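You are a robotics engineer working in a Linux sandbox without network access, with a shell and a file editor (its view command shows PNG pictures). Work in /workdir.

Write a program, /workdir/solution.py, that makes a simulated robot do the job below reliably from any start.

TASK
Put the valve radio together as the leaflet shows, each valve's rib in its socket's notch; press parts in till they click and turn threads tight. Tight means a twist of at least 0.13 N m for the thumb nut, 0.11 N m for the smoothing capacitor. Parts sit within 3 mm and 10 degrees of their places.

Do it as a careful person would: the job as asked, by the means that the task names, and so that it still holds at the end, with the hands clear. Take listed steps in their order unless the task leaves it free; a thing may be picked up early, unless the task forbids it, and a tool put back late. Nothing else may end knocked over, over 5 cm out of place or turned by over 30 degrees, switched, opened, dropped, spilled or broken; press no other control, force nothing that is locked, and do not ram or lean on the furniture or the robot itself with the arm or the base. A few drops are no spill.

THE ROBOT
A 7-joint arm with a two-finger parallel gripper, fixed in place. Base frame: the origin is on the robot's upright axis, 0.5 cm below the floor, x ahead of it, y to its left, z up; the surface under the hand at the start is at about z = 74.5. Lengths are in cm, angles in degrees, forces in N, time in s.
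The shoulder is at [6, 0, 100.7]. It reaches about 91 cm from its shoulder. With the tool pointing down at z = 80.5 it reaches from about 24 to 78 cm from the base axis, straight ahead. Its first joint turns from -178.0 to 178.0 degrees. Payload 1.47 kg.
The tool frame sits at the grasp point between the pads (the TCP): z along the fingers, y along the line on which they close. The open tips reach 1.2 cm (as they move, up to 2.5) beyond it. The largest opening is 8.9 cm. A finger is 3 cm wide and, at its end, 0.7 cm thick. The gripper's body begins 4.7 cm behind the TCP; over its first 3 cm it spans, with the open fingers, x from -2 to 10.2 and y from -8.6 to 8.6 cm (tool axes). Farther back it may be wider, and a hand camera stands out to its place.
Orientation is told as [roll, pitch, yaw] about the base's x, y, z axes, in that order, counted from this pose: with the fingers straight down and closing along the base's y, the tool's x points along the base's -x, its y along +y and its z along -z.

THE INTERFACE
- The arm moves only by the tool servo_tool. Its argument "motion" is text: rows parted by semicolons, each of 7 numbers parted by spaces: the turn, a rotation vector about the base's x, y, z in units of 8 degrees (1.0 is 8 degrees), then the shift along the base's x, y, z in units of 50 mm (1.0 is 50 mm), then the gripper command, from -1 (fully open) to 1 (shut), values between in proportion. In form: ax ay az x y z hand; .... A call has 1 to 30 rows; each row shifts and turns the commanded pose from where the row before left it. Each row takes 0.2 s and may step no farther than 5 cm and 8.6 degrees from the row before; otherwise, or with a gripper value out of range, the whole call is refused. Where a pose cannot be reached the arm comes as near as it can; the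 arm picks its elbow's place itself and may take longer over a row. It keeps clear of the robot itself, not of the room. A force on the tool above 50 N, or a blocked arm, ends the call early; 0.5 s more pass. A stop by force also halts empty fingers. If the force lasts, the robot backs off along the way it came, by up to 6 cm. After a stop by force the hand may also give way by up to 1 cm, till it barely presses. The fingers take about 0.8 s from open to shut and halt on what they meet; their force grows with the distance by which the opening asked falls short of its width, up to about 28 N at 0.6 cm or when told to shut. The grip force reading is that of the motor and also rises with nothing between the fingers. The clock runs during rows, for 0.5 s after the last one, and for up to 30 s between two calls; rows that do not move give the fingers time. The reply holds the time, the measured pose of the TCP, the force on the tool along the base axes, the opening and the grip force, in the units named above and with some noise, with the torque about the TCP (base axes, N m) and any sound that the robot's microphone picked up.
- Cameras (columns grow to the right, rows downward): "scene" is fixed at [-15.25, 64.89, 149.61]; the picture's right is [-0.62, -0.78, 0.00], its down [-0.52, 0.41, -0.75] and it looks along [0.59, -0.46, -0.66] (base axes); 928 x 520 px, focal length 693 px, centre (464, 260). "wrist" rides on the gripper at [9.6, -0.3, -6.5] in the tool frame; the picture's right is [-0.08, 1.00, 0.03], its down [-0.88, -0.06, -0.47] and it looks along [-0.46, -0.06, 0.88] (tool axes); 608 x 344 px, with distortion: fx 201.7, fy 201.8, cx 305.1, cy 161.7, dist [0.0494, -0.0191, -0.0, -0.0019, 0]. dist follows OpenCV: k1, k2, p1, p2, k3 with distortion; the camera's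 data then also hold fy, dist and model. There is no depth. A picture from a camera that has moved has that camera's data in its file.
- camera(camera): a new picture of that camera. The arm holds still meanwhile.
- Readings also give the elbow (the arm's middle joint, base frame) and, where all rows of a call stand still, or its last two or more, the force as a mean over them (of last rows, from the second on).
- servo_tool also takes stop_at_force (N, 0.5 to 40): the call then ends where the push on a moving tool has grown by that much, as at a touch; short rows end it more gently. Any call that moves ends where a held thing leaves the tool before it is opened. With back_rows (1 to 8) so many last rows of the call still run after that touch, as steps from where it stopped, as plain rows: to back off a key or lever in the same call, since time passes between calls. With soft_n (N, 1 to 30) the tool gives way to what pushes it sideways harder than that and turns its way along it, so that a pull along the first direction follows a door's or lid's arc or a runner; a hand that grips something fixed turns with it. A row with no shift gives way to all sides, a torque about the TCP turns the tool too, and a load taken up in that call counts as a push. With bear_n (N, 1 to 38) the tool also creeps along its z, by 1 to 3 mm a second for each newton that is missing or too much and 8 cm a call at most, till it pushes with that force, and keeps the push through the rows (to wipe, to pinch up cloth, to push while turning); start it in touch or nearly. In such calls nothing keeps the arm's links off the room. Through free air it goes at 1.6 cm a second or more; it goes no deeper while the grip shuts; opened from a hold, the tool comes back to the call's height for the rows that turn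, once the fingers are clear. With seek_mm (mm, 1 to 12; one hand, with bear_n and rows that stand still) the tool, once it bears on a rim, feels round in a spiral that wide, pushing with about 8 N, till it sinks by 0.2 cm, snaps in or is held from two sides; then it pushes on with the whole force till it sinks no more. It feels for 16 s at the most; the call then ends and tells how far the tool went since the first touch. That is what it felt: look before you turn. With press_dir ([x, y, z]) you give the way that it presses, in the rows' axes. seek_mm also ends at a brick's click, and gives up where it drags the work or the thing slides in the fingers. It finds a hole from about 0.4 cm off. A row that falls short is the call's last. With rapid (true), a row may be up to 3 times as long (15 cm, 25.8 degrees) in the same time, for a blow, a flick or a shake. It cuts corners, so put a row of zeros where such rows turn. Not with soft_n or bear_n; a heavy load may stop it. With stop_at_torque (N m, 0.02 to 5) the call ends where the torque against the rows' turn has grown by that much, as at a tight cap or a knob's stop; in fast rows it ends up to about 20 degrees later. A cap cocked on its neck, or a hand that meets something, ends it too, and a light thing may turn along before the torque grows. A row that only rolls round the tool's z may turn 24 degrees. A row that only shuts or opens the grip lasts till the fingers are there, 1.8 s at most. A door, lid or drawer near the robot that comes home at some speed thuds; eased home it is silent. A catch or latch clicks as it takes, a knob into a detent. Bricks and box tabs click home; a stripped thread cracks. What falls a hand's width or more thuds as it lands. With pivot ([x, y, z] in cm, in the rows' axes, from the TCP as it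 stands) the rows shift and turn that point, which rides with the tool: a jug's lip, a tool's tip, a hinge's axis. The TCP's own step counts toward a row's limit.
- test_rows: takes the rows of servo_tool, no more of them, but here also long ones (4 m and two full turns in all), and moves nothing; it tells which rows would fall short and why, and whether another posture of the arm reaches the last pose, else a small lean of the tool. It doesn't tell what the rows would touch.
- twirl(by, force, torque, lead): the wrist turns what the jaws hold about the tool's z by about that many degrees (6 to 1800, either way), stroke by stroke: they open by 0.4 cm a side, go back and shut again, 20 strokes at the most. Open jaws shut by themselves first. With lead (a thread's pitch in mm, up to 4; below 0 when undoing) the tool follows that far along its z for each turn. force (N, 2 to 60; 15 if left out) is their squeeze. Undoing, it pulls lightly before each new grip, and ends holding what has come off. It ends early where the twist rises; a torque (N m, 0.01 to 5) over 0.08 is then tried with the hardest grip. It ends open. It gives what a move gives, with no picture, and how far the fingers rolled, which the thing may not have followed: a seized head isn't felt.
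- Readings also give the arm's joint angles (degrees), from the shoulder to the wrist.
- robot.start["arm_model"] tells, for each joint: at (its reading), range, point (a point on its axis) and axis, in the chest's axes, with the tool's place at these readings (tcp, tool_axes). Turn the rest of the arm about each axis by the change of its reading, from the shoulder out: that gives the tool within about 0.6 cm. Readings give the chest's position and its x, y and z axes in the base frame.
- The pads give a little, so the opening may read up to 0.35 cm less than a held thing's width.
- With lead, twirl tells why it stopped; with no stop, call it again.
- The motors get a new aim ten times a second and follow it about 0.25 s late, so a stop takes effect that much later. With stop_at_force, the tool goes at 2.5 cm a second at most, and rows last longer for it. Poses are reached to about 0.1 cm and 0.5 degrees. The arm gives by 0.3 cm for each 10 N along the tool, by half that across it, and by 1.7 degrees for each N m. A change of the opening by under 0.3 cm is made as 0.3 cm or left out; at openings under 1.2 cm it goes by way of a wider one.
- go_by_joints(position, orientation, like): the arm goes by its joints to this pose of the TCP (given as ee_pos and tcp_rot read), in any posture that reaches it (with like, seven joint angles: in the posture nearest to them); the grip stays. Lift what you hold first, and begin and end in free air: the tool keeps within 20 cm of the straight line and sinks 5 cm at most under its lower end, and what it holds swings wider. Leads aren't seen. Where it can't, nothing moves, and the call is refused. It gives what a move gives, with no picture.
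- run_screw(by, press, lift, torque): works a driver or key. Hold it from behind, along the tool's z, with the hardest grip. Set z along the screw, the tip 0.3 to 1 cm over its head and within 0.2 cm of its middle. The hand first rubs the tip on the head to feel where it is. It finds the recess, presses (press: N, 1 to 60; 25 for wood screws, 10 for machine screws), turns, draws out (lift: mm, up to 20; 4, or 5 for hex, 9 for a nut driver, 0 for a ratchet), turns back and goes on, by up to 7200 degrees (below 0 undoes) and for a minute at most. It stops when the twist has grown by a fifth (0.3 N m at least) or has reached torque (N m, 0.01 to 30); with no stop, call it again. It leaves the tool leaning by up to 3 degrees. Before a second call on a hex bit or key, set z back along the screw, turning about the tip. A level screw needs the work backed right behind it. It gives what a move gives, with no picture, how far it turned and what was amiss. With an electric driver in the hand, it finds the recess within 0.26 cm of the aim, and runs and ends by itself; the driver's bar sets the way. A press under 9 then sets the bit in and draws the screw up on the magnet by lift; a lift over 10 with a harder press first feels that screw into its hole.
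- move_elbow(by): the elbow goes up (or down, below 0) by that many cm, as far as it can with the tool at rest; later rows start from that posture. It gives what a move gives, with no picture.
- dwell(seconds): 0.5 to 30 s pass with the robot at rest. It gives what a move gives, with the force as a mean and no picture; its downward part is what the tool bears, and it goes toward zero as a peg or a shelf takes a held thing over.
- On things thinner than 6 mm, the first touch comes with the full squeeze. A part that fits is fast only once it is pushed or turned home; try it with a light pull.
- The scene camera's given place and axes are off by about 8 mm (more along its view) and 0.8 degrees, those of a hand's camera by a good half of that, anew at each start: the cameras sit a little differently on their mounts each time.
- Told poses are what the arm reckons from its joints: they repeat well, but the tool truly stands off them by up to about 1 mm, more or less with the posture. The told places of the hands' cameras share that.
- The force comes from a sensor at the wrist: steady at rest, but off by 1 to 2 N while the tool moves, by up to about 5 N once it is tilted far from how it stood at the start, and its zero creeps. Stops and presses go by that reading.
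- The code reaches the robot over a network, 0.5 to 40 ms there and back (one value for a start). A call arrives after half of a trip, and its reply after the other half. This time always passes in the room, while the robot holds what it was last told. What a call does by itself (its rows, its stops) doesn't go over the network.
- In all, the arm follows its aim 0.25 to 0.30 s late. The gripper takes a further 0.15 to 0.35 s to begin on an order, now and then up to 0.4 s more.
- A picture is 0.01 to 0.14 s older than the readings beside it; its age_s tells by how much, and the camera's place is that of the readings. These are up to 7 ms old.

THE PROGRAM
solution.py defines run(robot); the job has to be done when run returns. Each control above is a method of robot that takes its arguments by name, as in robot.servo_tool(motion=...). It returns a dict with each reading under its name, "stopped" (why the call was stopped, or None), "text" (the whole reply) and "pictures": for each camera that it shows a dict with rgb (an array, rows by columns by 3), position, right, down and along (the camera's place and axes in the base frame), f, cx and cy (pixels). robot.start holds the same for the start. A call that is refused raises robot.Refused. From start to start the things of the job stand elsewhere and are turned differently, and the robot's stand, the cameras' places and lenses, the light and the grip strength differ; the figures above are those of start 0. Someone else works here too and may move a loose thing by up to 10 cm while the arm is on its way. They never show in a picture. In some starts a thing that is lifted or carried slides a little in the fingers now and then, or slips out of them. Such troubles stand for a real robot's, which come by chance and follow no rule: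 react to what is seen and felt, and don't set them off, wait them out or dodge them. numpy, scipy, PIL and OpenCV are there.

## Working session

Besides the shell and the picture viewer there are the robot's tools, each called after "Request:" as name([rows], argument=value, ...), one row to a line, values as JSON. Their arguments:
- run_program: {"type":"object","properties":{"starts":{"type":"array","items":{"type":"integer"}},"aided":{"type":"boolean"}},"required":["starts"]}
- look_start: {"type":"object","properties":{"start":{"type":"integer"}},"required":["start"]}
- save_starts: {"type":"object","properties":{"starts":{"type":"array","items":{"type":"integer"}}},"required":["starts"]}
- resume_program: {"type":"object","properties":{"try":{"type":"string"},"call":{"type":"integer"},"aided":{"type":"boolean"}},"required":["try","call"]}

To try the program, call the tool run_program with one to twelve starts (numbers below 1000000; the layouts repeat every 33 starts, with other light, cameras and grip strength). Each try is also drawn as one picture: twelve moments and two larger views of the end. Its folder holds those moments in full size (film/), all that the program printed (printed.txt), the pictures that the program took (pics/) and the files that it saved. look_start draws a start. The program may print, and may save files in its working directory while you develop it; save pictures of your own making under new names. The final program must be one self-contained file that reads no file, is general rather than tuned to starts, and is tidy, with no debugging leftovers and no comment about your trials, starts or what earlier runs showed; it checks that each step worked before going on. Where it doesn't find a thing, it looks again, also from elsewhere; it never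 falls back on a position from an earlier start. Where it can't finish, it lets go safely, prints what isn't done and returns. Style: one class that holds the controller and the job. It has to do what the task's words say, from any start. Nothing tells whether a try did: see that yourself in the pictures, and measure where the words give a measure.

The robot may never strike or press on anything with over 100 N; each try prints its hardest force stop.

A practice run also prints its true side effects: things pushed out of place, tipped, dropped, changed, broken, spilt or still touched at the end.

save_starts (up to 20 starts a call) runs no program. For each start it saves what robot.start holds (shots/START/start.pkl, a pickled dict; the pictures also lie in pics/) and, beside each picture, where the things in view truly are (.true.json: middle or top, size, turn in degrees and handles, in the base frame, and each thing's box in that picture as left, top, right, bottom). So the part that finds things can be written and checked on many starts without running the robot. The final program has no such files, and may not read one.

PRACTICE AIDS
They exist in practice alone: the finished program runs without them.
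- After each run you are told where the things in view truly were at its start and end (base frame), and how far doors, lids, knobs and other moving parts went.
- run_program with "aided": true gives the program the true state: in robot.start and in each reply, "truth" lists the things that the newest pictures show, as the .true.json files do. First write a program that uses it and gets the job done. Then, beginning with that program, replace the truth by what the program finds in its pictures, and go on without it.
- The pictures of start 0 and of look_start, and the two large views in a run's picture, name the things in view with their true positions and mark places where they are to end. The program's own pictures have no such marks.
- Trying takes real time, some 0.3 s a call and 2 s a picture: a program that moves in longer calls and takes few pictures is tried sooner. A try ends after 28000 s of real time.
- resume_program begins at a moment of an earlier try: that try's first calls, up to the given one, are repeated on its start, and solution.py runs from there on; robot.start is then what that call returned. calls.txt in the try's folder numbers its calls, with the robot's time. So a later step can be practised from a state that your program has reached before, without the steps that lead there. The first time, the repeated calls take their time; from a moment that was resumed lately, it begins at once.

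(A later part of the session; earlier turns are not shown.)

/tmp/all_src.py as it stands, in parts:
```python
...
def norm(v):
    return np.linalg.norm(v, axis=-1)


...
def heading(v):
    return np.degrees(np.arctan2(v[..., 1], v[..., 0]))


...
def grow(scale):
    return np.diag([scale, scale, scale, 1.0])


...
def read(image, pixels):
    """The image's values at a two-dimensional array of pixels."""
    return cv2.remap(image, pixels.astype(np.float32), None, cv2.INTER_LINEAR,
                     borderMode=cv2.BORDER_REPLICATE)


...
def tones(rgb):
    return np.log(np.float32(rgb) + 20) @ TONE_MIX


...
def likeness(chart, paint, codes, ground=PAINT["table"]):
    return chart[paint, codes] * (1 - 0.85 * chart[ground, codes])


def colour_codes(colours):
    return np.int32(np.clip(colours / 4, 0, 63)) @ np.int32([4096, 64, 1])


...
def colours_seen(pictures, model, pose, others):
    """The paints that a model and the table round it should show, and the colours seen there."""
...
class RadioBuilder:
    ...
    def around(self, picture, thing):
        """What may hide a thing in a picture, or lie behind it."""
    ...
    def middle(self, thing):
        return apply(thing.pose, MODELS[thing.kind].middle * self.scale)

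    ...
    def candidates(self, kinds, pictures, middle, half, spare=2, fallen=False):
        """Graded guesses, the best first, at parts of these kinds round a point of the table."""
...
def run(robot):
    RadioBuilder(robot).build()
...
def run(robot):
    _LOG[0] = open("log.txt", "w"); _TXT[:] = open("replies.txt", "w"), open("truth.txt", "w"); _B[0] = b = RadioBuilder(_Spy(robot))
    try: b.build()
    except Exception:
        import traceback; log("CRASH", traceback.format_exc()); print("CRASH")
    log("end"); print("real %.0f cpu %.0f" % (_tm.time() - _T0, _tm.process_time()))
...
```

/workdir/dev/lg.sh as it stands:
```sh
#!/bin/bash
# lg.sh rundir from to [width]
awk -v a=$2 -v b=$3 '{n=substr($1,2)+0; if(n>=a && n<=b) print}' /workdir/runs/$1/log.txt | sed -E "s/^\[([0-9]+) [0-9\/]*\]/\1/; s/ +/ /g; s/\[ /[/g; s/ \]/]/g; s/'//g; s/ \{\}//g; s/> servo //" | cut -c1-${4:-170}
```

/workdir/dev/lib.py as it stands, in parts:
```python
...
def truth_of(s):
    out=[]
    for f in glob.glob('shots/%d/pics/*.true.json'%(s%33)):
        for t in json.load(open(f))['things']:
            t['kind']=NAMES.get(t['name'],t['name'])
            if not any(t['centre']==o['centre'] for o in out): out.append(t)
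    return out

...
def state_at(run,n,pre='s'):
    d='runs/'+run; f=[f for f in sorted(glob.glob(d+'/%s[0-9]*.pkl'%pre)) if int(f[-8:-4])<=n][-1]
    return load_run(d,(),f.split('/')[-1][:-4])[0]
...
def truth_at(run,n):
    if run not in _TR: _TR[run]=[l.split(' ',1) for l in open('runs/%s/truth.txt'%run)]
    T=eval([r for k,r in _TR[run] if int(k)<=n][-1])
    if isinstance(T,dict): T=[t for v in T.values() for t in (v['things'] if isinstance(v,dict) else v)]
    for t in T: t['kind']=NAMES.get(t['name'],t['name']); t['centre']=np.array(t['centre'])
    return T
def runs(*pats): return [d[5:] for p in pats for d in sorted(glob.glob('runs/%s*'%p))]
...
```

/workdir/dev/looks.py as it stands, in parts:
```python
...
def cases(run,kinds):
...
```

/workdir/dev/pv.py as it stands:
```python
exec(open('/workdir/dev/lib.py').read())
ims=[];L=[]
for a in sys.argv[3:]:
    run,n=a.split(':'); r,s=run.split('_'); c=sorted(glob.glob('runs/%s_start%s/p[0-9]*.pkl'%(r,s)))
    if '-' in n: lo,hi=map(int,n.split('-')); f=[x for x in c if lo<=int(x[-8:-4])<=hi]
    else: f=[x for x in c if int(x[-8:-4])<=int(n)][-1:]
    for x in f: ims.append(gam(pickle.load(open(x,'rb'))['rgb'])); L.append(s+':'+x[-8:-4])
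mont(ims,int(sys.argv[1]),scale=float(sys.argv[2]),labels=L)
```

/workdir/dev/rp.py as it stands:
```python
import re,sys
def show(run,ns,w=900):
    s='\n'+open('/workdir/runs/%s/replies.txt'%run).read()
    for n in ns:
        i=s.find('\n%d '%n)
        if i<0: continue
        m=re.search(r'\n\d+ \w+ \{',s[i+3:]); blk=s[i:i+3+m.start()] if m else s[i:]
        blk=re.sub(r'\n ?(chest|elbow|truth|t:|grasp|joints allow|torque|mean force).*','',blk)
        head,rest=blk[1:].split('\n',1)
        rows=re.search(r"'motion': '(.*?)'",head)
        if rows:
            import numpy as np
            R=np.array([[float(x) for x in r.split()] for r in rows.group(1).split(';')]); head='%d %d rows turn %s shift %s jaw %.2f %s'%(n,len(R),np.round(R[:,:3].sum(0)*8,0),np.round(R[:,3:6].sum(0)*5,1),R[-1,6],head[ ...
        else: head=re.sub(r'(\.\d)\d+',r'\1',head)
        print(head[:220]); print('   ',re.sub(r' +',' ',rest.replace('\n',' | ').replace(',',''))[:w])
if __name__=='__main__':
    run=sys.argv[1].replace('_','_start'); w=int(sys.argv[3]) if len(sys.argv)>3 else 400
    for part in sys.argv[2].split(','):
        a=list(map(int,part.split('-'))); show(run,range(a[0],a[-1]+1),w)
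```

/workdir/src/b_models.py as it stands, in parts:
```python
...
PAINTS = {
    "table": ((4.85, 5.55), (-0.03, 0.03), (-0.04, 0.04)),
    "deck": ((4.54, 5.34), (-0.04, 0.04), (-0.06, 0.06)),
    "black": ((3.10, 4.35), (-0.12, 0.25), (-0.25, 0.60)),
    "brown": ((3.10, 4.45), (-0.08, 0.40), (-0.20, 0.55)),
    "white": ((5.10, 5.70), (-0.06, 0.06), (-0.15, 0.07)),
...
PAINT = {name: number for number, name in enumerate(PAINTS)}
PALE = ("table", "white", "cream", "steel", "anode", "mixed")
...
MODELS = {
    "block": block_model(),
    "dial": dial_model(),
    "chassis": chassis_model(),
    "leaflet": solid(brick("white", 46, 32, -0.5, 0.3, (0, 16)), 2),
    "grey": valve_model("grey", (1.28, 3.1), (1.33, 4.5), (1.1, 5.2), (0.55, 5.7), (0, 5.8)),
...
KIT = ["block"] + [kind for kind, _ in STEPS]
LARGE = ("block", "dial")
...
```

```bash
cd /workdir && grep -h "calibrate\|\] chassis 0\.[0-9]* \[" runs/016_start42/log.txt | cut -c1-200; for r in 33 34 35 36 37 38 39 40 41 43 44; do grep -h "calibrate" runs/016_start$r/log.txt | cut -d'[' -f3 | tr -d '\n' | sed 's/  */ /g'; grep -h calibrate runs/016_start$r/log.txt | awk '{printf " %s", $4}'; echo; done; python3 - <<'E'
exec(open('/workdir/dev/lib.py').read())
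for r in runs('016'):
    for l in open('runs/%s/truth.txt'%r):
        if 'dial rest' in l:
            n=int(l.split(' ',1)[0]); T=truth_at(r,n); t=[t for t in T if t['name']=='dial rest'][0]; d=[t for t in truth_of(int(r[9:])) if t['kind']=='dial'][0]
            print(r,n,{k:v for k,v in t.items() if k in('centre','size','turn','yaw')},d['centre']); break
E
rm -f v/m.png; python3 dev/pv.py 2 1 016_41:935 016_42:104 016_34:634 016_35:957
```

```text
[9 9/9] chassis 0.71 [43.19  4.71 74.5 ] -92.0
[9 9/9] calibrate 0.81 [-0.03  0.98 -2.02  0.1   0.04  0.05 -0.44 -0.11  0.33  0.2   0.23] [0.92 0.67 2.26 1.05 0.02 1.13 0.93 1.96 1.06 0.88 1.  ]
[33 47/43] calibrate 0.32 [-0.12  0.16 -0.25  0.18 -0.   -0.12 -0.68  0.16  0.28  0.39  0.02] [0.06 0.11 0.42 0.39 0.01 0.16 0.34 0.38 0.41 0.32 0.26]
 0.03 0.22 -0.38 -1.91 -0.03 -0.04 -0.16 -0.03 0.23 0.24 0.39] 0.04 0.11 0.33 0.16 0. -0. -0.22 -0.39 0.27 0.27 0.32]  0.85 0.86
 0.05 0.36 1.2 -1.59 -0.03 -0.06 -0.07 0.04 0.28 0.46 -0.13] 0.48 0.07 -1.15 0.06 0.01 0.3 -0.21 0.87 0.06 0.53 -0.09]  0.9 0.87
-0.13 -0.63 -0.7 -2.31 -0.05 -0.08 0.04 -0.02 -0.34 -0.21 -0.23] -0.09 0.1 -0.32 0.12 -0. -0.19 -0.31 0.37 -0.54 -0.06 -0.26]  0.85 0.85
 0.51 0.01 -0.73 0.95 -0.04 0.24 0.09 -0.02 -0.21 0.38 -0. ] 0.07 0.09 0.11 0.1 0. 0.35 -0.01 -0.33 -0.36 0.49 -0.14]  0.84 0.86
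-0.63 -0.44 0.36 0.91 0.01 0.01 0.03 0.02 -0.26 -0.27 -0.23] -0.34 -0.08 0. 0.05 -0.01 -0.24 -0.12 0.23 -0.29 -0.36 -0.23]  0.88 0.89
-0.33 0.46 -0.87 -0.32 0. -0.06 0. -0.03 0.35 0.12 -0.09] 0.16 0.03 -0.23 0.03 0. 0.09 0.02 0.02 0.34 0.09 -0.06]  0.86 0.84
-0.09 -0.04 -1.39 -0.19 -0.01 0.15 -0.17 -0.07 -0.26 -0.15 0.13] -0. -0. 0.22 0.08 -0. 0.34 -0.14 -0.33 -0.23 -0.44 0.12]  0.82 0.82
 0.1 0.68 -1.22 -0.77 -0.02 0.04 0.17 -0.04 0.47 0.37 0.05] -0.2 -0.12 0.89 0.13 -0. 0.15 0.2 -0.88 0.62 0.1 -0.02]  0.81 0.84
 0.02 0. 0.32 0.25 0.04 -0.02 -0.01 0.01 -0.5 0.22 0. ] 0.19 0.42 0.18 0.17 0.01 0.24 0.09 -0.54 -0.66 0.35 -0.03]  0.82 0.83
-0.48 0.11 0.78 0.27 -0.01 -0.08 0.04 0.03 0.21 -0.12 0.14] -0.69 -0. -0.38 -0.08 -0.01 0.15 -0.16 0.62 0.02 0.33 0.31]  0.87 0.83
-0.29 -0.24 -0.89 0.05 -0.01 -0.07 0.06 -0.03 -0.02 -0.28 -0.17] -0.29 -0.25 1.29 0.01 -0. -0.34 0.18 -1.02 0.04 -0.42 -0.15]  0.82 0.84
```

View /workdir/v/m.png

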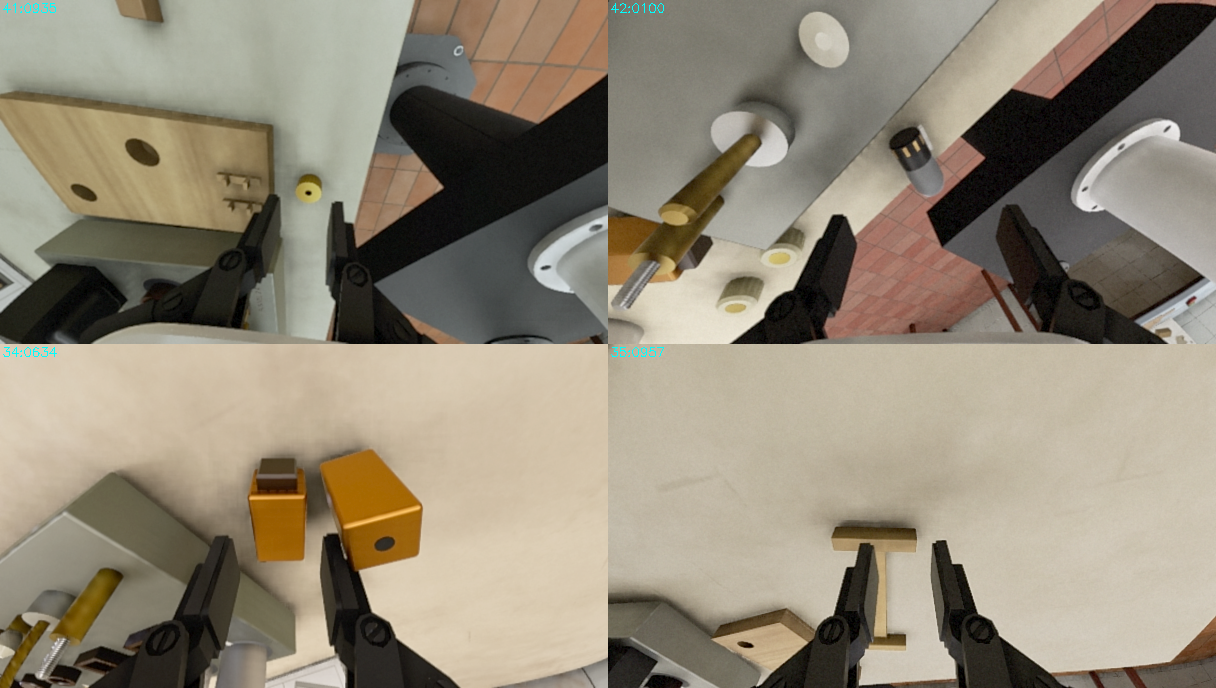

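```bash
cd /workdir && grep -h "can\|stock block" runs/016_start34/log.txt | sed -E "s/^\[([0-9]+) [0-9\/]*\]/\1/; s/ +/ /g" | cut -c1-110 | head -40; grep -h "block" runs/016_start41/log.txt | cut -c1-100; python3 - <<'E'
exec(open('/workdir/dev/lib.py').read())
print([ (t['centre'],t.get('turn'),t['size']) for t in truth_at('016_start41',935) if t['kind']=='block'])
b=state_at('016_start41',935); print([(b.middle(t),heading(t.pose[:3,0])) for t in b.things if t.kind=='block'],b.scale)
print(truth_at('016_start35',957))
E
```

```text
79 stock block 0.8 [ 53.72 -23.31 75.55] 0.0
79 stock can 0.7 [44.08 25.02 76.06] 87.06
92 look can [(0.37, 0.41, 93)] [71.46 50.05 75.99] 
92 stock can 0.41 [71.46 50.05 75.99] 93.9
506 look can [(0.3, 0.4, 87)] [51.66 26.27 75.9 ] 
512 look can [(0.37, 0.38, 90)] [51.64 26.16 76.06] 
512 plan can 3.01 lean 10.48 10.48 to [51.79 28.77 76.05] 90.48
530 look can [(0.39, 0.43, 84)] [49.06 28.38 75.9 ] 
530 plan can 4.35 lean 19.92 65.0 to [48.99 30.93 74.55] 0.0
552 look can [(0.35, 0.33, 0)] [48.86 31.31 77.32] 
567 look can [(0.25, 0.28, 0)] [48.85 31.32 77.29] 
573 look can [(0.36, 0.3, 0)] [48.85 31.29 77.33] 
580 look can [(0.52, 0.41, 91)] [71.5 50.01 75.94] 
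580 plan can 5.21 lean 38.76 38.76 to [50.73 33.71 76.13] 91.24
602 look can [(0.38, 0.41, 94)] [48.89 36.08 75.92] 
602 plan can 4.48 lean 64.6 30.0 to [48.99 30.93 74.55] 0.0
624 look can [(0.49, 0.41, 91)] [48.92 26.73 76. ] 
630 look can [(0.4, 0.39, 86)] [48.9 26.77 75.98] 
630 plan can 2.34 lean 3.08 3.08 to [46.46 32.16 75.95] 86.92
635 TROUBLE the fingers met something beside the can [('mount', 1779), ('make_ready', 1681), ('take', 1605)]
646 look can [(0.44, 0.38, 86)] [48.78 26.87 75.9 ] 
646 plan can 2.38 lean 3.73 3.73 to [46.2 36.26 75.94] 86.27
671 look can [(0.51, 0.43, 86)] [48.85 26.94 75.89] 
671 plan can 2.83 lean 3.86 3.86 to [51.78 30.57 75.94] 86.14
689 look can [(0.41, 0.43, 94)] [49.02 30.94 75.85] 
689 plan can 5.33 lean 29.16 65.0 to [48.99 33.43 74.55] 0.0
694 TROUBLE the fingers met something beside the can [('mount', 1779), ('make_ready', 1681), ('take', 1605)]
705 look can [(0.37, 0.41, 85)] [49.19 30.83 75.91] 
705 plan can 4.1 lean 48.7 37.0 to [48.99 28.43 74.55] 0.0
724 look can [(0.33, 0.32, 0)] [49.18 28.7 77.33] 
733 stock can 0.55 [50.25 36.92 76.04] 89.9
733 stock can 0.57 [49.2 28.72 77.33] 0.0
740 look can [(0.34, 0.29, 0)] [49.18 28.7 77.31] 
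749 stock can 0.65 [49.19 28.7 77.37] 0.0
755 look can [(0.41, 0.3, 0)] [49.19 28.72 77.33] 
764 stock can 0.54 [49.19 28.67 77.41] 0.0
764 TROUBLE the can was not found [('mount', 1779), ('make_ready', 1664), ('locate', 1388)]
770 look can [(0.65, 0.58, 94)] [50.28 36.99 75.98] 
770 plan can 5.01 lean 29.82 65.0 to [46.49 38.43 74.55] 0.0
791 look can [(0.35, 0.33, 0)] [46.68 38.2 77.32] 
[79 90/118] stock block 0.81 [41.99 16.02 76.1 ] 0.0
[796 1329/1170] look block [(0.88, 0.75, 0)] [42.01 16.02 76.06] 
[821 1370/1199] look block [(0.74, 0.7, 0)] [42.   16.01 76.05] 
[]
[(array([42.  , 16.01, 76.05]), np.float64(28.16996833577098))] 1.0245049818215928
[{'name': 'radio chassis', 'centre': array([46.7,  3.9, 77.9]), 'size': [33.3, 18.5, 8.7], 'yaw': -110.0, 'tilt': 0, 'foot_top_z': [73.5, 82.2], 'kind': 'chassis'}, {'name': 'round shield', 'centre': array([57.3, 14.4, 80.3]), 'size': [3.5, 3.5, 6.1], 'yaw': 56.0, 'tilt': 0, 'foot_top_z': [77.2, 83.3], 'kind': 'shield'}, {'name': 'round shield', 'centre': array([55.1,  8.9, 80.3]), 'size': [3.5, 3.5, 6.1], 'yaw': 55.0, 'tilt': 0, 'foot_top_z': [77.2, 83.3], 'kind': 'shield'}, {'name': 'dial plate', 'centre': array([42.6,  9.5, 80.6]), 'size': [24.0, 4.4, 0.5], 'yaw': -111.0, 'tilt': 0, 'foot_top_z': [80.4, 80.8], 'kind': 'dial'}, {'name': 'grey radio valve', 'centre': array([55.1,  8.9, 79.9]), 'size': [2.5, 2.6, 5.4], 'yaw': -112.0, 'tilt': 0, 'foot_top_z': [77.2, 82.6], 'kind': 'grey'}, {'name': 'grey radio valve', 'centre': array([57.1, 14.5, 79.9]), 'size': [2.5, 2.6, 5.4], 'yaw': -108.0, 'tilt': 0, 'foot_top_z': [77.2, 82.6], 'kind': 'grey'}, {'name': 'red radio valve', 'centre': array([53.1,  3.3, 80.4]), 'size': [2.8, 2.8, 6.3], 'yaw': -108.0, 'tilt': 0, 'foot_top_z': [77.2, 83.5], 'kind': 'red'}, {'name': 'gold radio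 valve', 'centre': array([51.1, -2.2, 80.8]), 'size': [3.1, 3.1, 7.0], 'yaw': -111.0, 'tilt': 0, 'foot_top_z': [77.2, 84.3], 'kind': 'gold'}, {'name': 'clear radio valve', 'centre': array([42.4, -7.7, 81.2]), 'size': [3.3, 3.3, 8.0], 'yaw': -105.0, 'tilt': 0, 'foot_top_z': [77.2, 85.2], 'kind': 'clear'}, {'name': 'square coil can', 'centre': array([48.7,  8.1, 80.1]), 'size': [2.8, 2.8, 5.6], 'yaw': 160.0, 'tilt': 0, 'foot_top_z': [77.3, 82.9], 'kind': 'can'}, {'name': 'cream knob', 'centre': array([28.7,  4.1, 74.4]), 'size': [2.6, 2.6, 1.8], 'yaw': 39.0, 'tilt': 0, 'foot_top_z': [73.5, 75.3], 'kind': 'knob'}, {'name': 'thumb nut', 'centre': array([30.2, -1. , 74.1]), 'size': [1.7, 1.7, 1.1], 'yaw': 30.0, 'tilt': 0, 'foot_top_z': [73.5, 74.6], 'kind': 'nut'}, {'name': 'square coil can', 'centre': array([50.7, 13.7, 80.1]), 'size': [2.8, 2.8, 5.6], 'yaw': -20.0, 'tilt': 0, 'foot_top_z': [77.3, 82.9], 'kind': 'can'}, {'name': 'cream knob', 'centre': array([59.7, 31.8, 74.4]), 'size': [2.6, 2.6, 1.8], 'yaw': 141.0, 'tilt': 0, 'foot_top_z': [73.5, 75.3], 'kind': 'knob'}, {'name': 'thumb nut', 'centre': array([46.3, 19.5, 81.4]), 'size': [1.7, 1.7, 1.1], 'yaw': -43.0, 'tilt': 0, 'foot_top_z': [80.8, 81.9], 'kind': 'nut'}, {'name': 'smoothing capacitor', 'centre': array([46.6,  2.6, 80.4]), 'size': [2.6, 2.6, 6.2], 'yaw': -168.0, 'tilt': 0, 'foot_top_z': [77.3, 83.5], 'kind': 'capacitor'}]
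```

```bash
cd /workdir && cat > dev/cols.py <<'E'
exec(open('/workdir/dev/looks.py').read().split('def one')[0])
def one(run):
    R=[]
    try: it=list(cases(run,set(KIT)))
    except Exception as e: return R
    seen=collections.Counter()
    for b,n,kind,P,T in it:
        seen[kind]+=1
        if seen[kind]>2: continue
        C=b.candidates([kind],P,T['centre'],16 if kind in LARGE else 6,0,False)
        if not C or norm(b.middle(C[0])-T['centre'])>0.8: continue
        c=C[0]; paints,cols=colours_seen(P,MODELS[kind],c.pose@grow(b.scale),[b.around(p,c) for p in P])
        for p in set(paints)-{0,PAINT['mixed']}:
            q=cols[paints==p]
            if len(q)>15: R.append((kind,list(PAINTS)[p],run[9:],np.percentile(tones(q),[15,85],axis=0),likeness(b.chart,p,colour_codes(q)).mean(),c.support))
    return R
from multiprocessing import Pool
with Pool(2) as p: R=sum(p.map(one,runs(*sys.argv[1].split(',')),1),[])
pickle.dump(R,open('/tmp/cols.pkl','wb'))
for key in sorted({r[:2] for r in R}):
    Q=[r for r in R if r[:2]==key and r[2]!='42']; T=np.array([r[3] for r in Q]); w=min(Q,key=lambda r:r[4])
    if key[1] in PALE: continue
    print(*key,len(Q),'lo',T[:,0].min(0),'hi',T[:,1].max(0),'like %.2f %.2f (%s)'%(np.median([r[4] for r in Q]),w[4],w[2]),'sup %.2f %.2f'%(np.median([r[5] for r in Q]),min(r[5] for r in Q)))
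E
time python3 dev/cols.py 012,013,014,015,016
```

```text
can brown 36 lo [ 3.32  0.01 -0.03] hi [5.19 0.53 0.59] like 0.76 0.25 (16) sup 0.80 0.58
can copper 43 lo [3.99 0.01 0.05] hi [5.25 0.67 1.63] like 0.89 0.39 (34) sup 0.81 0.58
capacitor blue 37 lo [ 4.03 -0.6  -0.99] hi [ 4.96 -0.03 -0.15] like 0.92 0.69 (36) sup 0.88 0.76
clear black 34 lo [ 3.43 -0.01 -0.05] hi [4.69 0.21 0.44] like 0.81 0.57 (26) sup 0.84 0.73
dial brown 23 lo [ 3.48  0.01 -0.08] hi [5.06 0.33 0.35] like 0.79 0.62 (43) sup 0.81 0.61
gold black 33 lo [ 3.23 -0.01 -0.06] hi [4.82 0.24 0.55] like 0.77 0.57 (23) sup 0.93 0.82
gold gold 34 lo [4.06 0.08 0.55] hi [5.15 0.36 1.56] like 0.94 0.76 (37) sup 0.93 0.82
grey black 45 lo [ 3.34 -0.03 -0.06] hi [4.64 0.32 0.45] like 0.82 0.57 (21) sup 0.95 0.83
grey grey 45 lo [ 4.15 -0.04 -0.14] hi [5.06 0.06 0.05] like 0.75 0.41 (15) sup 0.95 0.83
knob brass 36 lo [ 3.77 -0.01  0.22] hi [5.47 0.33 1.35] like 0.77 0.43 (13) sup 0.88 0.71
nut black 36 lo [ 3.05 -0.01  0.09] hi [5.46 0.57 1.26] like 0.07 0.00 (13) sup 0.95 0.63
nut brass 36 lo [ 3.9  -0.01  0.19] hi [5.45 0.34 1.11] like 0.69 0.44 (39) sup 0.95 0.63
plug brass 4 lo [3.66 0.1  0.3 ] hi [4.99 0.26 0.79] like 0.67 0.46 (37) sup 0.96 0.95
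plug green 4 lo [ 3.67 -0.44  0.06] hi [ 4.71 -0.07  0.29] like 0.83 0.74 (37) sup 0.96 0.95
red black 34 lo [ 3.36 -0.01 -0.06] hi [4.64 0.4  0.45] like 0.72 0.48 (24) sup 0.92 0.84
red red 34 lo [3.74 0.47 0.16] hi [4.86 1.28 1.15] like 0.90 0.64 (34) sup 0.92 0.84
shield black 41 lo [ 3.34 -0.04 -0.12] hi [5.18 0.16 0.3 ] like 0.87 0.56 (20) sup 0.81 0.52
real	1m9.346s
user	2m5.343s
sys	0m3.344s
```

```bash
cd /workdir && python3 dev/rp.py 016_44 985-994 520; grep -h "REFUSED" runs/016_start44/log.txt | head -1; cat runs/016_start44/printed.txt | head; ls runs/016_start44 | grep -v "^[pfst][0-9]"
```

```text
985 1 rows turn [0. 0. 0.] shift [0. 0. 0.] jaw 1.00 } 
    ee_pos: [32.04 11.12 85.01] | tcp_rot: [-0.4 -0.5 136.0] | force: [0.1 0.9 0.4] | opening: 1.91 | joint angles: [9.7 -27.5 14.3 163.2 10.4 43.9 59.0]
986 10 rows turn [   0.    0. -140.] shift [0. 0. 0.] jaw 1.00 , 'bear_n': 5, 'stop_at_torque': 0.12} 
    ee_pos: [32.08 11.07 84.94] | tcp_rot: [0.0 -0.6 3.1] | force: [-0.6 0.4 0.4] | opening: 1.91 | joint angles: [-34.8 -49.9 61.0 159.9 49.8 60.9 162.0] | the forearm leant on something up to 116 N | hardest press of base trunk or arm so far: 104 N | stops so far: 1 | stopped in row 10: the arm was blocked (forearm on the robot's body); the commanded pose is now the measured one
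987 twirl {'by': 1800, 'force': 20, 'lead': 2, 'torque': 0.1} 
    ee_pos: [32.08 11.07 84.94] | tcp_rot: [0.0 -0.5 3.1] | force: [-0.8 0.1 0.3] | opening: 1.91 | joint angles: [-34.9 -49.8 61.0 159.9 49.8 60.9 162.0] | hardest press of base trunk or arm so far: 104 N | stops so far: 1 | fingers rolled: 0.0 | strokes: 0 | stopped: the wrist has no room to roll
988 1 rows turn [0. 0. 0.] shift [0. 0. 0.] jaw 0.39 } 
    ee_pos: [32.08 11.07 84.94] | tcp_rot: [0.0 -0.5 3.1] | force: [-0.6 -0.1 0.4] | opening: 2.71 | joint angles: [-34.9 -49.8 61.0 159.9 49.8 60.9 162.0] | hardest press of base trunk or arm so far: 104 N | stops so far: 1
989 8 rows turn [  0.   0. 112.] shift [0. 0. 0.] jaw 0.39 } 
    ee_pos: [32.08 11.07 84.94] | tcp_rot: [0.0 -0.5 3.1] | force: [-0.6 -0.1 0.4] | opening: 2.71 | joint angles: [-34.9 -49.8 61.0 159.9 49.8 60.9 162.0] | out of reach approached as far as the arm can: row 1 (row 1: the arm would meet the robot's body; short by 0.0 cm and 14.0 degrees) | hardest press of base trunk or arm so far: 104 N | stops so far: 1
990 1 rows turn [0. 0. 0.] shift [0. 0. 0.] jaw 0.39 } 
    ee_pos: [32.08 11.07 84.94] | tcp_rot: [0.0 -0.5 3.1] | force: [-0.6 -0.1 0.3] | opening: 2.71 | joint angles: [-34.9 -49.8 61.0 159.9 49.8 60.9 162.0] | hardest press of base trunk or arm so far: 104 N | stops so far: 1
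991 3 rows turn [0. 0. 0.] shift [-0.  -0.   4.5] jaw 0.39 } 
    ee_pos: [32.08 11.07 84.94] | tcp_rot: [0.0 -0.5 3.1] | force: [-0.5 -0.1 0.4] | opening: 2.71 | joint angles: [-34.9 -49.8 61.0 159.9 49.8 60.9 162.0] | out of reach approached as far as the arm can: row 1 (row 1: the arm would meet the robot's body; short by 1.5 cm and 0.0 degrees) | hardest press of base trunk or arm so far: 104 N | stops so far: 1
992 3 rows turn [0. 0. 0.] shift [0. 0. 0.] jaw 0.39 } 
    ee_pos: [32.08 11.07 84.94] | tcp_rot: [0.0 -0.5 3.1] | force: [-0.5 -0.2 0.3] | opening: 2.71 | joint angles: [-34.9 -49.8 61.0 159.9 49.8 60.9 162.0] | hardest press of base trunk or arm so far: 104 N | stops so far: 1
993 5 rows turn [0. 0. 0.] shift [0. 0. 4.] jaw 0.39 } 
    ee_pos: [32.08 11.07 84.94] | tcp_rot: [0.0 -0.5 3.1] | force: [-0.6 -0.1 0.4] | opening: 2.71 | joint angles: [-34.9 -49.8 61.0 159.9 49.8 60.9 162.0] | out of reach approached as far as the arm can: row 1 (row 1: the arm would meet the robot's body; short by 0.8 cm and 0.0 degrees) | hardest press of base trunk or arm so far: 104 N | stops so far: 1
994 3 rows turn [ 0.  0. -0.] shift [ 0.  -0.   2.7] jaw 0.39 } 
    ee_pos: [32.08 11.07 84.94] | tcp_rot: [0.0 -0.5 3.1] | force: [-0.6 0.0 0.4] | opening: 2.71 | joint angles: [-34.9 -49.8 61.0 159.9 49.8 60.9 162.0] | out of reach approached as far as the arm can: row 1 (row 1: the arm would meet the robot's body; short by 0.9 cm and 0.0 degrees) | hardest press of base trunk or arm so far: 104 N | stops so far: 1
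[993 1858/1720] REFUSED go_by_joints [-34.9 -49.8  61.  159.9  49.8  60.9 162. ] [-39.56 -59.74  60.02 157.01  51.73  72.36 158.04] it found no way there; nothing moved
CRASH
real 1726 cpu 113
calls.txt
close.pkl
film
film.png
fronts.pkl
high.pkl
log.txt
low.pkl
pics
printed.txt
replies.txt
solution.py
state.pkl
truth.txt
```

```bash
cd /workdir && dev/lg.sh 016_start38 350 412 200 | grep -v chassis; python3 dev/rp.py 016_38 360-362 420;  dev/lg.sh 016_start42 286 299 200;  python3 dev/rp.py 016_42 297-299 420
```

```text
351 top at 0.09
352 DONE gold True 0.09
359 look clear [(0.62, 0.69, 82)] [31.41 15.99 75.04] 
359 plan clear 5.75 lean 31.92 51.0 to [55.94 28.39 73.39] 0.0
360 REFUSED go_by_joints [40.5 5.4 24.3 145. -39.8 64.5 97.2] [22.2 -35.69 -1.94 176.81 73.86 24.01 62.2] it found no way there; nothing moved
361 REFUSED go_by_joints [9.1 -36. 11.2 176.2 79.5 31.3 59.2] [22.2 -25.69 -1.94 176.81 73.86 24.01 62.2] it found no way there; nothing moved
362 z 84.64 F [0.8 0.1 0.1] T [-0.01 0.1 0.06] open 4.88 {out of reach, approached as far as the arm can: "row 1 (row 1: the arm would meet the robots body; short by 2.2 cm and 4.0 degrees)"}
362 TROUBLE a move fell short [(mount, 1779), (make_ready, 1681), (take, 1595), (travel, 1033), (swing, 986), (glide, 935)]
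364 z 84.64 F [0.7 0.2 0.2] T [-0.03 0.08 0.04] open 4.88 {out of reach, approached as far as the arm can: "row 1 (row 1: the arm would meet the robots body; short by 0.8 cm and 0.0 degrees)"}
373 look clear [(0.63, 0.68, 83)] [31.4 15.96 75.03] 
373 plan clear 5.99 lean 32.04 51.0 to [55.94 28.39 73.39] 0.0
374 REFUSED go_by_joints [39.3 6.9 25. 143.2 -38.7 65.6 98.2] [21.9 -35.63 -1.93 176.79 73.96 24.25 61.74] it found no way there; nothing moved
375 REFUSED go_by_joints [9.2 -36. 11.2 176.2 80. 31.3 58.7] [21.9 -25.63 -1.93 176.79 73.96 24.25 61.74] it found no way there; nothing moved
376 z 81.55 F [1. 0.2 0.2] T [-0.03 0.12 0.06] open 4.88 {out of reach, approached as far as the arm can: "row 2 (row 2: the arm would meet the robots body; short by 1.6 cm and 3.0 degrees)"}
376 TROUBLE a move fell short [(mount, 1779), (make_ready, 1681), (take, 1595), (travel, 1033), (swing, 986), (glide, 935)]
378 z 81.58 F [0.7 0. -0.5] T [0.05 0.06 0.04] open 4.88 {out of reach, approached as far as the arm can: "row 1 (row 1: the arm would meet the robots body; short by 0.8 cm and 0.0 degrees)"}
387 look clear [(0.64, 0.64, 82)] [31.52 15.93 75.02] 
387 plan clear 5.94 lean 31.42 51.0 to [55.94 28.39 73.39] 0.0
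388 REFUSED go_by_joints [40.3 6.9 24.2 143.3 -38.7 65.6 98.4] [20.07 -34.31 -1.74 175.51 70.3 26.07 61.35] it found no way there; nothing moved
389 REFUSED go_by_joints [11.9 -34.1 6.3 175. 74.3 30.3 58.8] [20.07 -24.31 -1.74 175.51 70.3 26.07 61.35] it found no way there; nothing moved
392 last look 0.0 [0.13 0.24]
392 TROUBLE the clear has been moved [(mount, 1779), (make_ready, 1681), (take, 1603)]
403 look clear [(0.64, 0.72, 82)] [31.39 16. 75.01] 
403 plan clear 6.08 lean 31.83 51.0 to [55.94 28.39 73.39] 0.0
405 REFUSED go_by_joints [39.8 -22.8 16.6 159.7 -35.5 45.8 58.] [22.31 -25.61 -1.93 176.78 73.81 23.93 62.26] it found no way there; nothing moved
406 POSTURE [22.31 -25.61 -1.93 176.78 73.81 23.93 62.26] [60.8 -44.7 -86.4 178.5 -59.5 15.1 145.8]
408 last look 0.04 [0.08 0.2]
411 TIGHT WAY 0.35
412 POSTURE [53.79 -89.49 -85.63 176.72 -73.64 59.84 157.12] [47.9 -66. -73.4 179.3 -53.1 38.1 144.4]
360 1 rows turn [0. 0. 0.] shift [0. 0. 0.] jaw -0.11 } 
    ee_pos: [28.09 20.2 80.75] | tcp_rot: [37.3 21.3 -175.8] | force: [0.7 0.1 -0.5] | opening: 4.88 | joint angles: [40.5 5.4 24.3 145.0 -39.8 64.5 97.2]
361 26 rows turn [  70.    5. -112.] shift [ 4.9 -6.5  4.6] jaw -0.11 } 
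    ee_pos: [33.04 13.59 85.3] | tcp_rot: [-9.5 -38.2 75.6] | force: [1.1 0.4 0.4] | opening: 4.88 | joint angles: [9.1 -36.0 11.2 176.2 79.5 31.3 59.2]
362 2 rows turn [-4.  9.  0.] shift [-2.9 -1.2 -5. ] jaw -0.11 } 
    ee_pos: [32.72 13.55 84.64] | tcp_rot: [-8.7 -37.5 75.1] | force: [0.8 0.1 0.1] | opening: 4.88 | joint angles: [9.3 -34.9 11.6 176.3 80.0 30.7 58.9] | out of reach approached as far as the arm can: row 1 (row 1: the arm would meet the robot's body; short by 2.2 cm and 4.0 degrees)
289 look grey [(0.53, 0.34, 88)] [29.04 12.35 73.78] 
289 plan grey 11.02 lean 23.18 65.0 to [58.04 -16.66 72.23] 0.0
292 REFUSED go_by_joints [57.2 -18.9 -5.2 160. 40. 30.4 89.8] [60.84 -23.4 -16.03 177. 107.33 -7.45 73.08] it found no way there; nothing moved
295 last look 0.12 [0.46 0.35]
296 TROUBLE the fingers met something beside the grey [(mount, 1779), (make_ready, 1681), (take, 1605)]
299 > go_by z 84.22 F [-2.2 -1.8 1.] T [-0.12 0.1 -0.07] open 4.08 {stopped: the force on the tool passed its limit at 94 N (the readings are from after the stop); the commanded pose is now the measur
299 TROUBLE a move was stopped: the force on the tool passed its limit at 94 N (the readings are from after the stop); the commanded pose is now the measured one [(recover, 1814), (check_chassis, 1407
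297 3 rows turn [0. 0. 0.] shift [0. 0. 0.] jaw 0.08 } 
    ee_pos: [27.95 11.37 76.78] | tcp_rot: [-0.2 -23.1 42.9] | force: [-0.7 0.5 1.9] | opening: 4.04 | joint angles: [35.9 -12.0 4.3 170.4 129.8 2.3 47.9]
298 5 rows turn [ 0. -0.  0.] shift [-0.  0.  4.] jaw 0.08 } 
    ee_pos: [27.98 11.35 80.75] | tcp_rot: [-0.3 -23.2 43.0] | force: [0.4 0.3 0.1] | opening: 4.04 | joint angles: [79.1 -29.9 -35.8 171.6 116.9 -19.6 58.5]
299 go_by_joints {'position': [40.8, 32.2, 96.4], 'orientation': [8.9, -38.9, 71.9], 'like': [52.2, -11.7, -17.9, 139.4, 49.8, 36.1, 101.4]} 
    ee_pos: [33.96 16.63 84.22] | tcp_rot: [1.8 -33.2 44.7] | force: [-2.2 -1.8 1.0] | opening: 4.08 | joint angles: [75.4 -26.0 -33.9 165.7 104.8 -10.1 66.9] | stops so far: 1 the hardest at 94 N | stopped: the force on the tool passed its limit at 94 N (the readings are from after the stop); the commanded pose is now the measured one
```

```bash
cd /workdir && cat > dev/replies.py <<'E'
import re
def parse(run):
    s='\n'+open('/workdir/runs/%s/replies.txt'%run).read(); out=[]
    ms=list(re.finditer(r'\n(\d+) (\w+) (\{.*\}) \n',s))
    for m,nx in zip(ms,ms[1:]+[None]):
        blk=s[m.end():nx.start() if nx else None]; j=re.search(r'joint angles: (\[.*?\])',blk)
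        if not j: continue
        k=eval(m.group(3),{'np':np}); r=Record(run=run,n=int(m.group(1)),name=m.group(2),args=k,q=np.array(eval(j.group(1))),text=blk)
        r.pos=np.array(eval(re.search(r'ee_pos: (\[.*?\])',blk).group(1))); r.rot=np.array(eval(re.search(r'tcp_rot: (\[.*?\])',blk).group(1)))
        if 'motion' in k: r.rows=np.array([[float(x) for x in w.split()] for w in k['motion'].split(';')])*[8,8,8,5,5,5,1]
        out.append(r)
    return out
E
python3 - <<'E'
exec(open('/workdir/dev/lib.py').read()); exec(open('/workdir/dev/replies.py').read())
np.set_printoptions(precision=0)
for run in runs('016'):
    R=parse(run)
    for i,r in enumerate(R):
        if r.name=='twirl':
            rad=norm(r.pos[:2]-(6,0))
            if rad<40: print(run[9:],r.n,'r%.0f'%rad,R[i-2].q[[0,2,3,6]],R[i-1].q[[0,2,3,6]],r.q[[0,2,3,6]],re.findall(r'(?:rolled|strokes): ([\d.]+)',r.text))
print()
for run in runs('01'):
    if not os.path.exists('runs/%s/replies.txt'%run): continue
    last=None
    for r in parse(run):
        m=re.search(r"would meet the robot's body|blocked \(.*?\)|the \w+ leant.*",r.text)
        if m and (last is None or np.abs(r.q-last).max()>4): print(run,r.n,r.q,m.group(0)); last=r.q
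E
```

```text
33 744 r37 [ -7.  20. 145.  11.] [-18.  31. 146. 149.] [-10.  24. 147. 151.] ['720.0', '5']
33 749 r37 [ -0.  13. 146.  40.] [ -8.  22. 147. 143.] [  7.   6. 147. -26.] ['1.0', '2']
36 701 r37 [  1.  23. 147.  -1.] [-12.  36. 147. 136.] [ -4.  28. 148. 138.] ['720.0', '5']
36 706 r37 [  7.  17. 148.  28.] [ -6.  30. 148. 166.] [  8.  16. 148.  21.] ['21.0', '2']
36 929 r38 [ 40.  10. 146. -12.] [ 30.  20. 145. 127.] [ 22.  28. 145. 126.] ['720.0', '5']
36 934 r38 [ 29.  22. 145.  16.] [ 20.  30. 145. 153.] [ 18.  33. 146. 153.] ['900.0', '6']
36 939 r38 [ 25.  25. 146.  42.] [  7.  44. 146. 176.] [-30.  81. 143. 176.] ['0.0', '6']
36 1016 r30 [ 20.  -5. 161. -24.] [ -5.  22. 161. 104.] [ -7.  24. 160. 104.] ['720.0', '5']
36 1021 r29 [ 12.   4. 161.   2.] [-12.  30. 160. 129.] [-18.  36. 160. 156.] ['930.0', '6']
36 1026 r30 [  1.  16. 161.  55.] [-29.  48. 160. 177.] [  5.  10. 161.  16.] ['523.0', '6']
37 923 r33 [ -0.   5. 154.  -2.] [-20.  26. 154. 131.] [-32.  37. 153. 128.] ['720.0', '5']
37 928 r33 [-13.  19. 154.  24.] [-33.  39. 153. 155.] [-24.  30. 154.  84.] ['868.0', '7']
38 915 r36 [ 19.   2. 149.  10.] [  6.  16. 149. 148.] [  1.  22. 149. 148.] ['720.0', '5']
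38 920 r36 [ 11.  11. 150.  37.] [ -2.  25. 149. 175.] [ -1.  23. 148. 156.] ['1060.0', '7']
38 925 r36 [  9.  14. 150.  47.] [-27.  49. 148. 176.] [ -3.  25. 148.   2.] ['55.0', '2']
38 959 r35 [-31.  16. 151.  10.] [-44.  29. 151. 147.] [-29.  14. 150. 150.] ['720.0', '5']
38 964 r35 [-18.   3. 151.  41.] [-37.  22. 150. 176.] [-26.  12. 151. 160.] ['880.0', '6']
38 969 r35 [-15.   0. 151.  49.] [-66.  52. 150. 176.] [-48.  34. 151.  33.] ['193.0', '4']
39 735 r37 [ -5.  27. 147.   1.] [-17.  39. 146. 139.] [-24.  45. 146. 137.] ['720.0', '5']
39 740 r37 [-11.  33. 146.  30.] [-22.  43. 146. 164.] [ -2.  22. 147.  40.] ['275.0', '4']
39 899 r39 [ 52.  -5. 143.  12.] [ 46.   2. 143. 152.] [ 28.  19. 143. 152.] ['720.0', '5']
39 904 r39 [ 30.  17. 143.  40.] [ 26.  21. 143. 175.] [ 22.  25. 143. 154.] ['880.0', '6']
39 909 r39 [ 24.  23. 143.  44.] [ 22.  26. 143. 175.] [ 25.  22. 144.   8.] ['228.0', '4']
39 942 r30 [ 23. -11. 161.   2.] [ -2.  16. 161. 130.] [-10.  26. 160. 128.] ['720.0', '5']
39 947 r30 [  8.   6. 162.  25.] [-16.  31. 160. 152.] [-19.  34. 160. 159.] ['1090.0', '7']
39 952 r30 [ -1.  16. 161.  59.] [-34.  51. 160. 167.] [  5.   9. 161.  19.] ['11.0', '2']
41 984 r36 [ 59.  -7. 148.  -7.] [ 41.  11. 148. 130.] [ 22.  30. 148. 125.] ['720.0', '5']
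41 989 r36 [ 34.  18. 148.  16.] [ 17.  34. 148. 152.] [ 20.  31. 148.  86.] ['883.0', '7']
44 748 r37 [ 28.   0. 147.  -3.] [ 14.  14. 147. 133.] [  6.  23. 148. 132.] ['720.0', '5']
44 753 r37 [ 17.  11. 147.  22.] [  2.  27. 147. 160.] [ 16.  12. 148.  14.] ['184.0', '4']
44 977 r28 [ 38. -16. 162.  19.] [ 10.  14. 163. 143.] [ -6.  32. 163. 134.] ['720.0', '5']
44 982 r28 [ 14.  10. 163.  34.] [-12.  38. 162. 159.] [-11.  38. 163. 160.] ['720.0', '7']
44 987 r28 [ 10.  14. 163.  59.] [-35.  61. 160. 162.] [-35.  61. 160. 162.] ['0.0', '0']

012_start20 626 [-30. -38.  26. 168.  22.  49.  93.] blocked (arm near the robot's body)
015_start22 1223 [-29. -38.  25. 170.  21.  48.  78.] blocked (arm near the robot's body)
015_start24 861 [109.  64.  -9.  39. -36. 114. 134.] blocked (arm near the robot's body)
015_start26 354 [108.  52.  -9.  85. -52.  81. 138.] blocked (arm near the robot's body)
016_start38 362 [  9. -35.  12. 176.  80.  31.  59.] would meet the robot's body
016_start38 376 [  9. -29.  12. 176.  79.  30.  59.] would meet the robot's body
016_start44 986 [-35. -50.  61. 160.  50.  61. 162.] the forearm leant on something, up to 116 N
```

```bash
cd /workdir && dev/lg.sh 016_start41 640 700 130| grep -v "chassis\|after\|^[0-9]* {bear"; echo; dev/lg.sh 016_start43 480 545 130 | grep -v "chassis\|after\|^[0-9]* {bear"; echo; dev/lg.sh 016_start40 80 96 100 | cut -d' ' -f2-4 | tr '\n' '|'; echo;  grep -h "twirl" runs/016_start*/log.txt | sed -E "s/.*'stopped': //" | sed -E 's/[0-9.]+/N/g' | cut -c1-150 | sort | uniq -c; grep -h "stop_at_torque" runs/016_start*/log.txt | grep "stopped" | sed -E 's/.* T (\[[^]]*\]).*/\1/' | tr '\n' ' '
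```

```text
646 top at 0.14
652 DONE can True 0.02
659 look capacitor [(0.79, 0.83, 89)] [50.2 36.81 76.39] 
659 plan capacitor 4.34 lean 0.32 0.32 to [59.33 26.91 76.43] 89.68
660 TROUBLE zero-size array to reduction operation minimum which has no identity [(mount, 1779), (make_ready, 1681), (take, 1593),
672 look capacitor [(0.8, 0.85, 90)] [50.23 36.83 76.37] 
672 plan capacitor 4.38 lean 0.18 0.18 to [59.52 19.91 76.46] 90.18
673 TROUBLE zero-size array to reduction operation minimum which has no identity [(mount, 1779), (make_ready, 1681), (take, 1593),
685 look capacitor [(0.79, 0.75, 90)] [50.23 36.81 76.4] 
685 plan capacitor 4.88 lean 19.87 19.87 to [59.1 2.32 76.45] 90.13
690 last look 0.57 [0.01 0.01]
696 put down -0.06

484 look clear [(0.55, 0.51, 80)] [87.74 -12.74 76.49] 
484 plan clear 7.17 lean 39.44 39.44 to [65.21 4.53 76.02] 80.56
489 last look 0.48 [-0.05 -0.01]
495 put down -0.13
505 look clear [(0.58, 0.49, 80)] [66.75 8.13 76.59] 
505 plan clear 4.93 lean 29.99 51.0 to [59.37 -6.49 74.89] 0.0
509 last look 0.01 [-0.07 -0.15]
509 TROUBLE the clear has been moved [(mount, 1779), (make_ready, 1681), (take, 1603)]
520 look clear [(0.58, 0.54, 80)] [66.74 8.14 76.56] 
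520 plan clear 5.22 lean 29.35 51.0 to [59.37 -6.49 74.89] 0.0
524 last look 0.01 [-0.21 -0.36]
524 TROUBLE the clear has been moved [(mount, 1779), (make_ready, 1681), (take, 1603)]
535 look clear [(0.6, 0.53, 81)] [66.74 8.13 76.57] 
535 plan clear 5.32 lean 16.58 65.0 to [59.37 -6.49 74.89] 0.0
539 last look 0.45 [-0.03 -0.11]

look clear [(0.44,|stock clear 0.77|stock knob 0.64|look nut [(0.38,|stock nut 0.54|look plug [(0.58,|stock plug 0.38|stock knob 0.52|CRASH Traceback (most|end|
      1 'the arm has no room for the strokes', 'fingers rolled': N, 'strokes': N}
     26 'the twist at the wrist rose to the torque asked for', 'fingers rolled': N, 'strokes': N}
      1 'the wrist has no room to roll', 'hardest press of base, trunk or arm so far': 'N N', 'fingers rolled': N, 'strokes': N}
      1 [N N/N]   > twirl {'by': N, 'force': N, 'lead': N, 'torque': N} z N F [ N   N -N] T [-N  N -N] open N {'fingers rolled': N, 'strokes': N}
      1 [N N/N]   > twirl {'by': N, 'force': N, 'lead': N, 'torque': N} z N F [ N  -N  N] T [ N  -N -N] open N {'fingers rolled': N, 'strokes': N}
      1 [N N/N]   > twirl {'by': N, 'force': N, 'lead': N, 'torque': N} z N F [ N  -N  N] T [ N  N   -N] open N {'fingers rolled': N, 'strokes': N}
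      1 [N N/N]   > twirl {'by': N, 'force': N, 'lead': N, 'torque': N} z N F [ N  N  -N] T [ N  N -N] open N {'fingers rolled': N, 'strokes': N}
      1 [N N/N]   > twirl {'by': N, 'force': N, 'lead': N, 'torque': N} z N F [ N  N -N] T [ N    N -N] open N {'fingers rolled': N, 'strokes': N}
      1 [N N/N]   > twirl {'by': N, 'force': N, 'lead': N, 'torque': N} z N F [ N  N -N] T [-N  N  N  ] open N {'fingers rolled': N, 'strokes': N}
      4 [N N/N]   > twirl {'by': N, 'force': N, 'lead': N, 'torque': N} z N F [ N  N -N] T [-N  N -N] open N {'fingers rolled': N, 'strokes': N}
      2 [N N/N]   > twirl {'by': N, 'force': N, 'lead': N, 'torque': N} z N F [ N -N  N ] T [N N N] open N {'fingers rolled': N, 'strokes': N}
      1 [N N/N]   > twirl {'by': N, 'force': N, 'lead': N, 'torque': N} z N F [ N -N  N] T [ N  N -N] open N {'fingers rolled': N, 'strokes': N}
      1 [N N/N]   > twirl {'by': N, 'force': N, 'lead': N, 'torque': N} z N F [ N -N  N] T [-N  N  N] open N {'fingers rolled': N, 'strokes': N}
      1 [N N/N]   > twirl {'by': N, 'force': N, 'lead': N, 'torque': N} z N F [ N -N  N] T [N N N] open N {'fingers rolled': N, 'strokes': N}
      3 [N N/N]   > twirl {'by': N, 'force': N, 'lead': N, 'torque': N} z N F [ N -N -N] T [ N  N -N] open N {'fingers rolled': N, 'strokes': N}
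      1 [N N/N]   > twirl {'by': N, 'force': N, 'lead': N, 'torque': N} z N F [ N -N -N] T [N N N  ] open N {'fingers rolled': N, 'strokes': N}
      1 [N N/N]   > twirl {'by': N, 'force': N, 'lead': N, 'torque': N} z N F [ N -N -N] T [N N N] open N {'fingers rolled': N, 'strokes': N}
      1 [N N/N]   > twirl {'by': N, 'force': N, 'lead': N, 'torque': N} z N F [-N  N   N] T [ N   -N  N] open N {'fingers rolled': N, 'strokes': N}
      1 [N N/N]   > twirl {'by': N, 'force': N, 'lead': N, 'torque': N} z N F [-N  N -N ] T [-N -N -N] open N {'fingers rolled': N, 'strokes': N}
      1 [N N/N]   > twirl {'by': N, 'force': N, 'lead': N, 'torque': N} z N F [-N  N -N] T [-N -N -N] open N {'fingers rolled': N, 'strokes': N}
      1 [N N/N]   > twirl {'by': N, 'force': N, 'lead': N, 'torque': N} z N F [-N -N  N ] T [ N -N  N] open N {'fingers rolled': N, 'strokes': N}
      1 [N N/N]   > twirl {'by': N, 'force': N, 'lead': N, 'torque': N} z N F [-N -N  N] T [ N   -N  N] open N {'fingers rolled': N, 'strokes': N}
      1 [N N/N]   > twirl {'by': N, 'force': N, 'lead': N, 'torque': N} z N F [-N -N  N] T [ N -N  N  ] open N {'fingers rolled': N, 'strokes': N}
      3 [N N/N]   > twirl {'by': N, 'force': N, 'lead': N, 'torque': N} z N F [-N -N  N] T [ N -N  N] open N {'fingers rolled': N, 'strokes': N}
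      2 [N N/N]   > twirl {'by': N, 'force': N, 'lead': N, 'torque': N} z N F [-N -N  N] T [ N -N -N] open N {'fingers rolled': N, 'strokes': N}
      1 [N N/N]   > twirl {'by': N, 'force': N, 'lead': N, 'torque': N} z N F [-N -N -N ] T [ N -N -N] open N {'fingers rolled': N, 'strokes': N}
      1 [N N/N]   > twirl {'by': N, 'force': N, 'lead': N, 'torque': N} z N F [-N -N -N] T [ N -N  N  ] open N {'fingers rolled': N, 'strokes': N}
      1 [N N/N]   > twirl {'by': N, 'force': N, 'lead': N, 'torque': N} z N F [-N -N -N] T [ N -N  N] open N {'fingers rolled': N, 'strokes': N}
      1 [N N/N]   > twirl {'by': N, 'force': N, 'lead': N, 'torque': N} z N F [-N -N -N] T [ N -N -N] open N {'fingers rolled': N, 'strokes': N}
      1 [N N/N]   > twirl {'by': N, 'force': N, 'lead': N, 'torque': N} z N F [N N N] T [-N  N  N  ] open N {'fingers rolled': N, 'strokes': N}
      5 [N N/N]   > twirl {'by': N, 'force': N, 'lead': N, 'torque': N} z N F [N N N] T [-N  N  N] open N {'fingers rolled': N, 'strokes': N}
      1 [N N/N]   > twirl {'by': N, 'force': N, 'lead': N, 'torque': N} z N F [N N N] T [-N  N -N] open N {'fingers rolled': N, 'strokes': N}
[ 0.03 -0.02 -0.14] [-0.03  0.19 -0.12] [-0.12  0.14 -0.06] [-0.07  0.14 -0.13] [-0.02  0.16 -0.14] [ 0.01 -0.07 -0.14] [ 0.06  0.03 -0.06] [ 0.1  -0.02  0.02] 
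```

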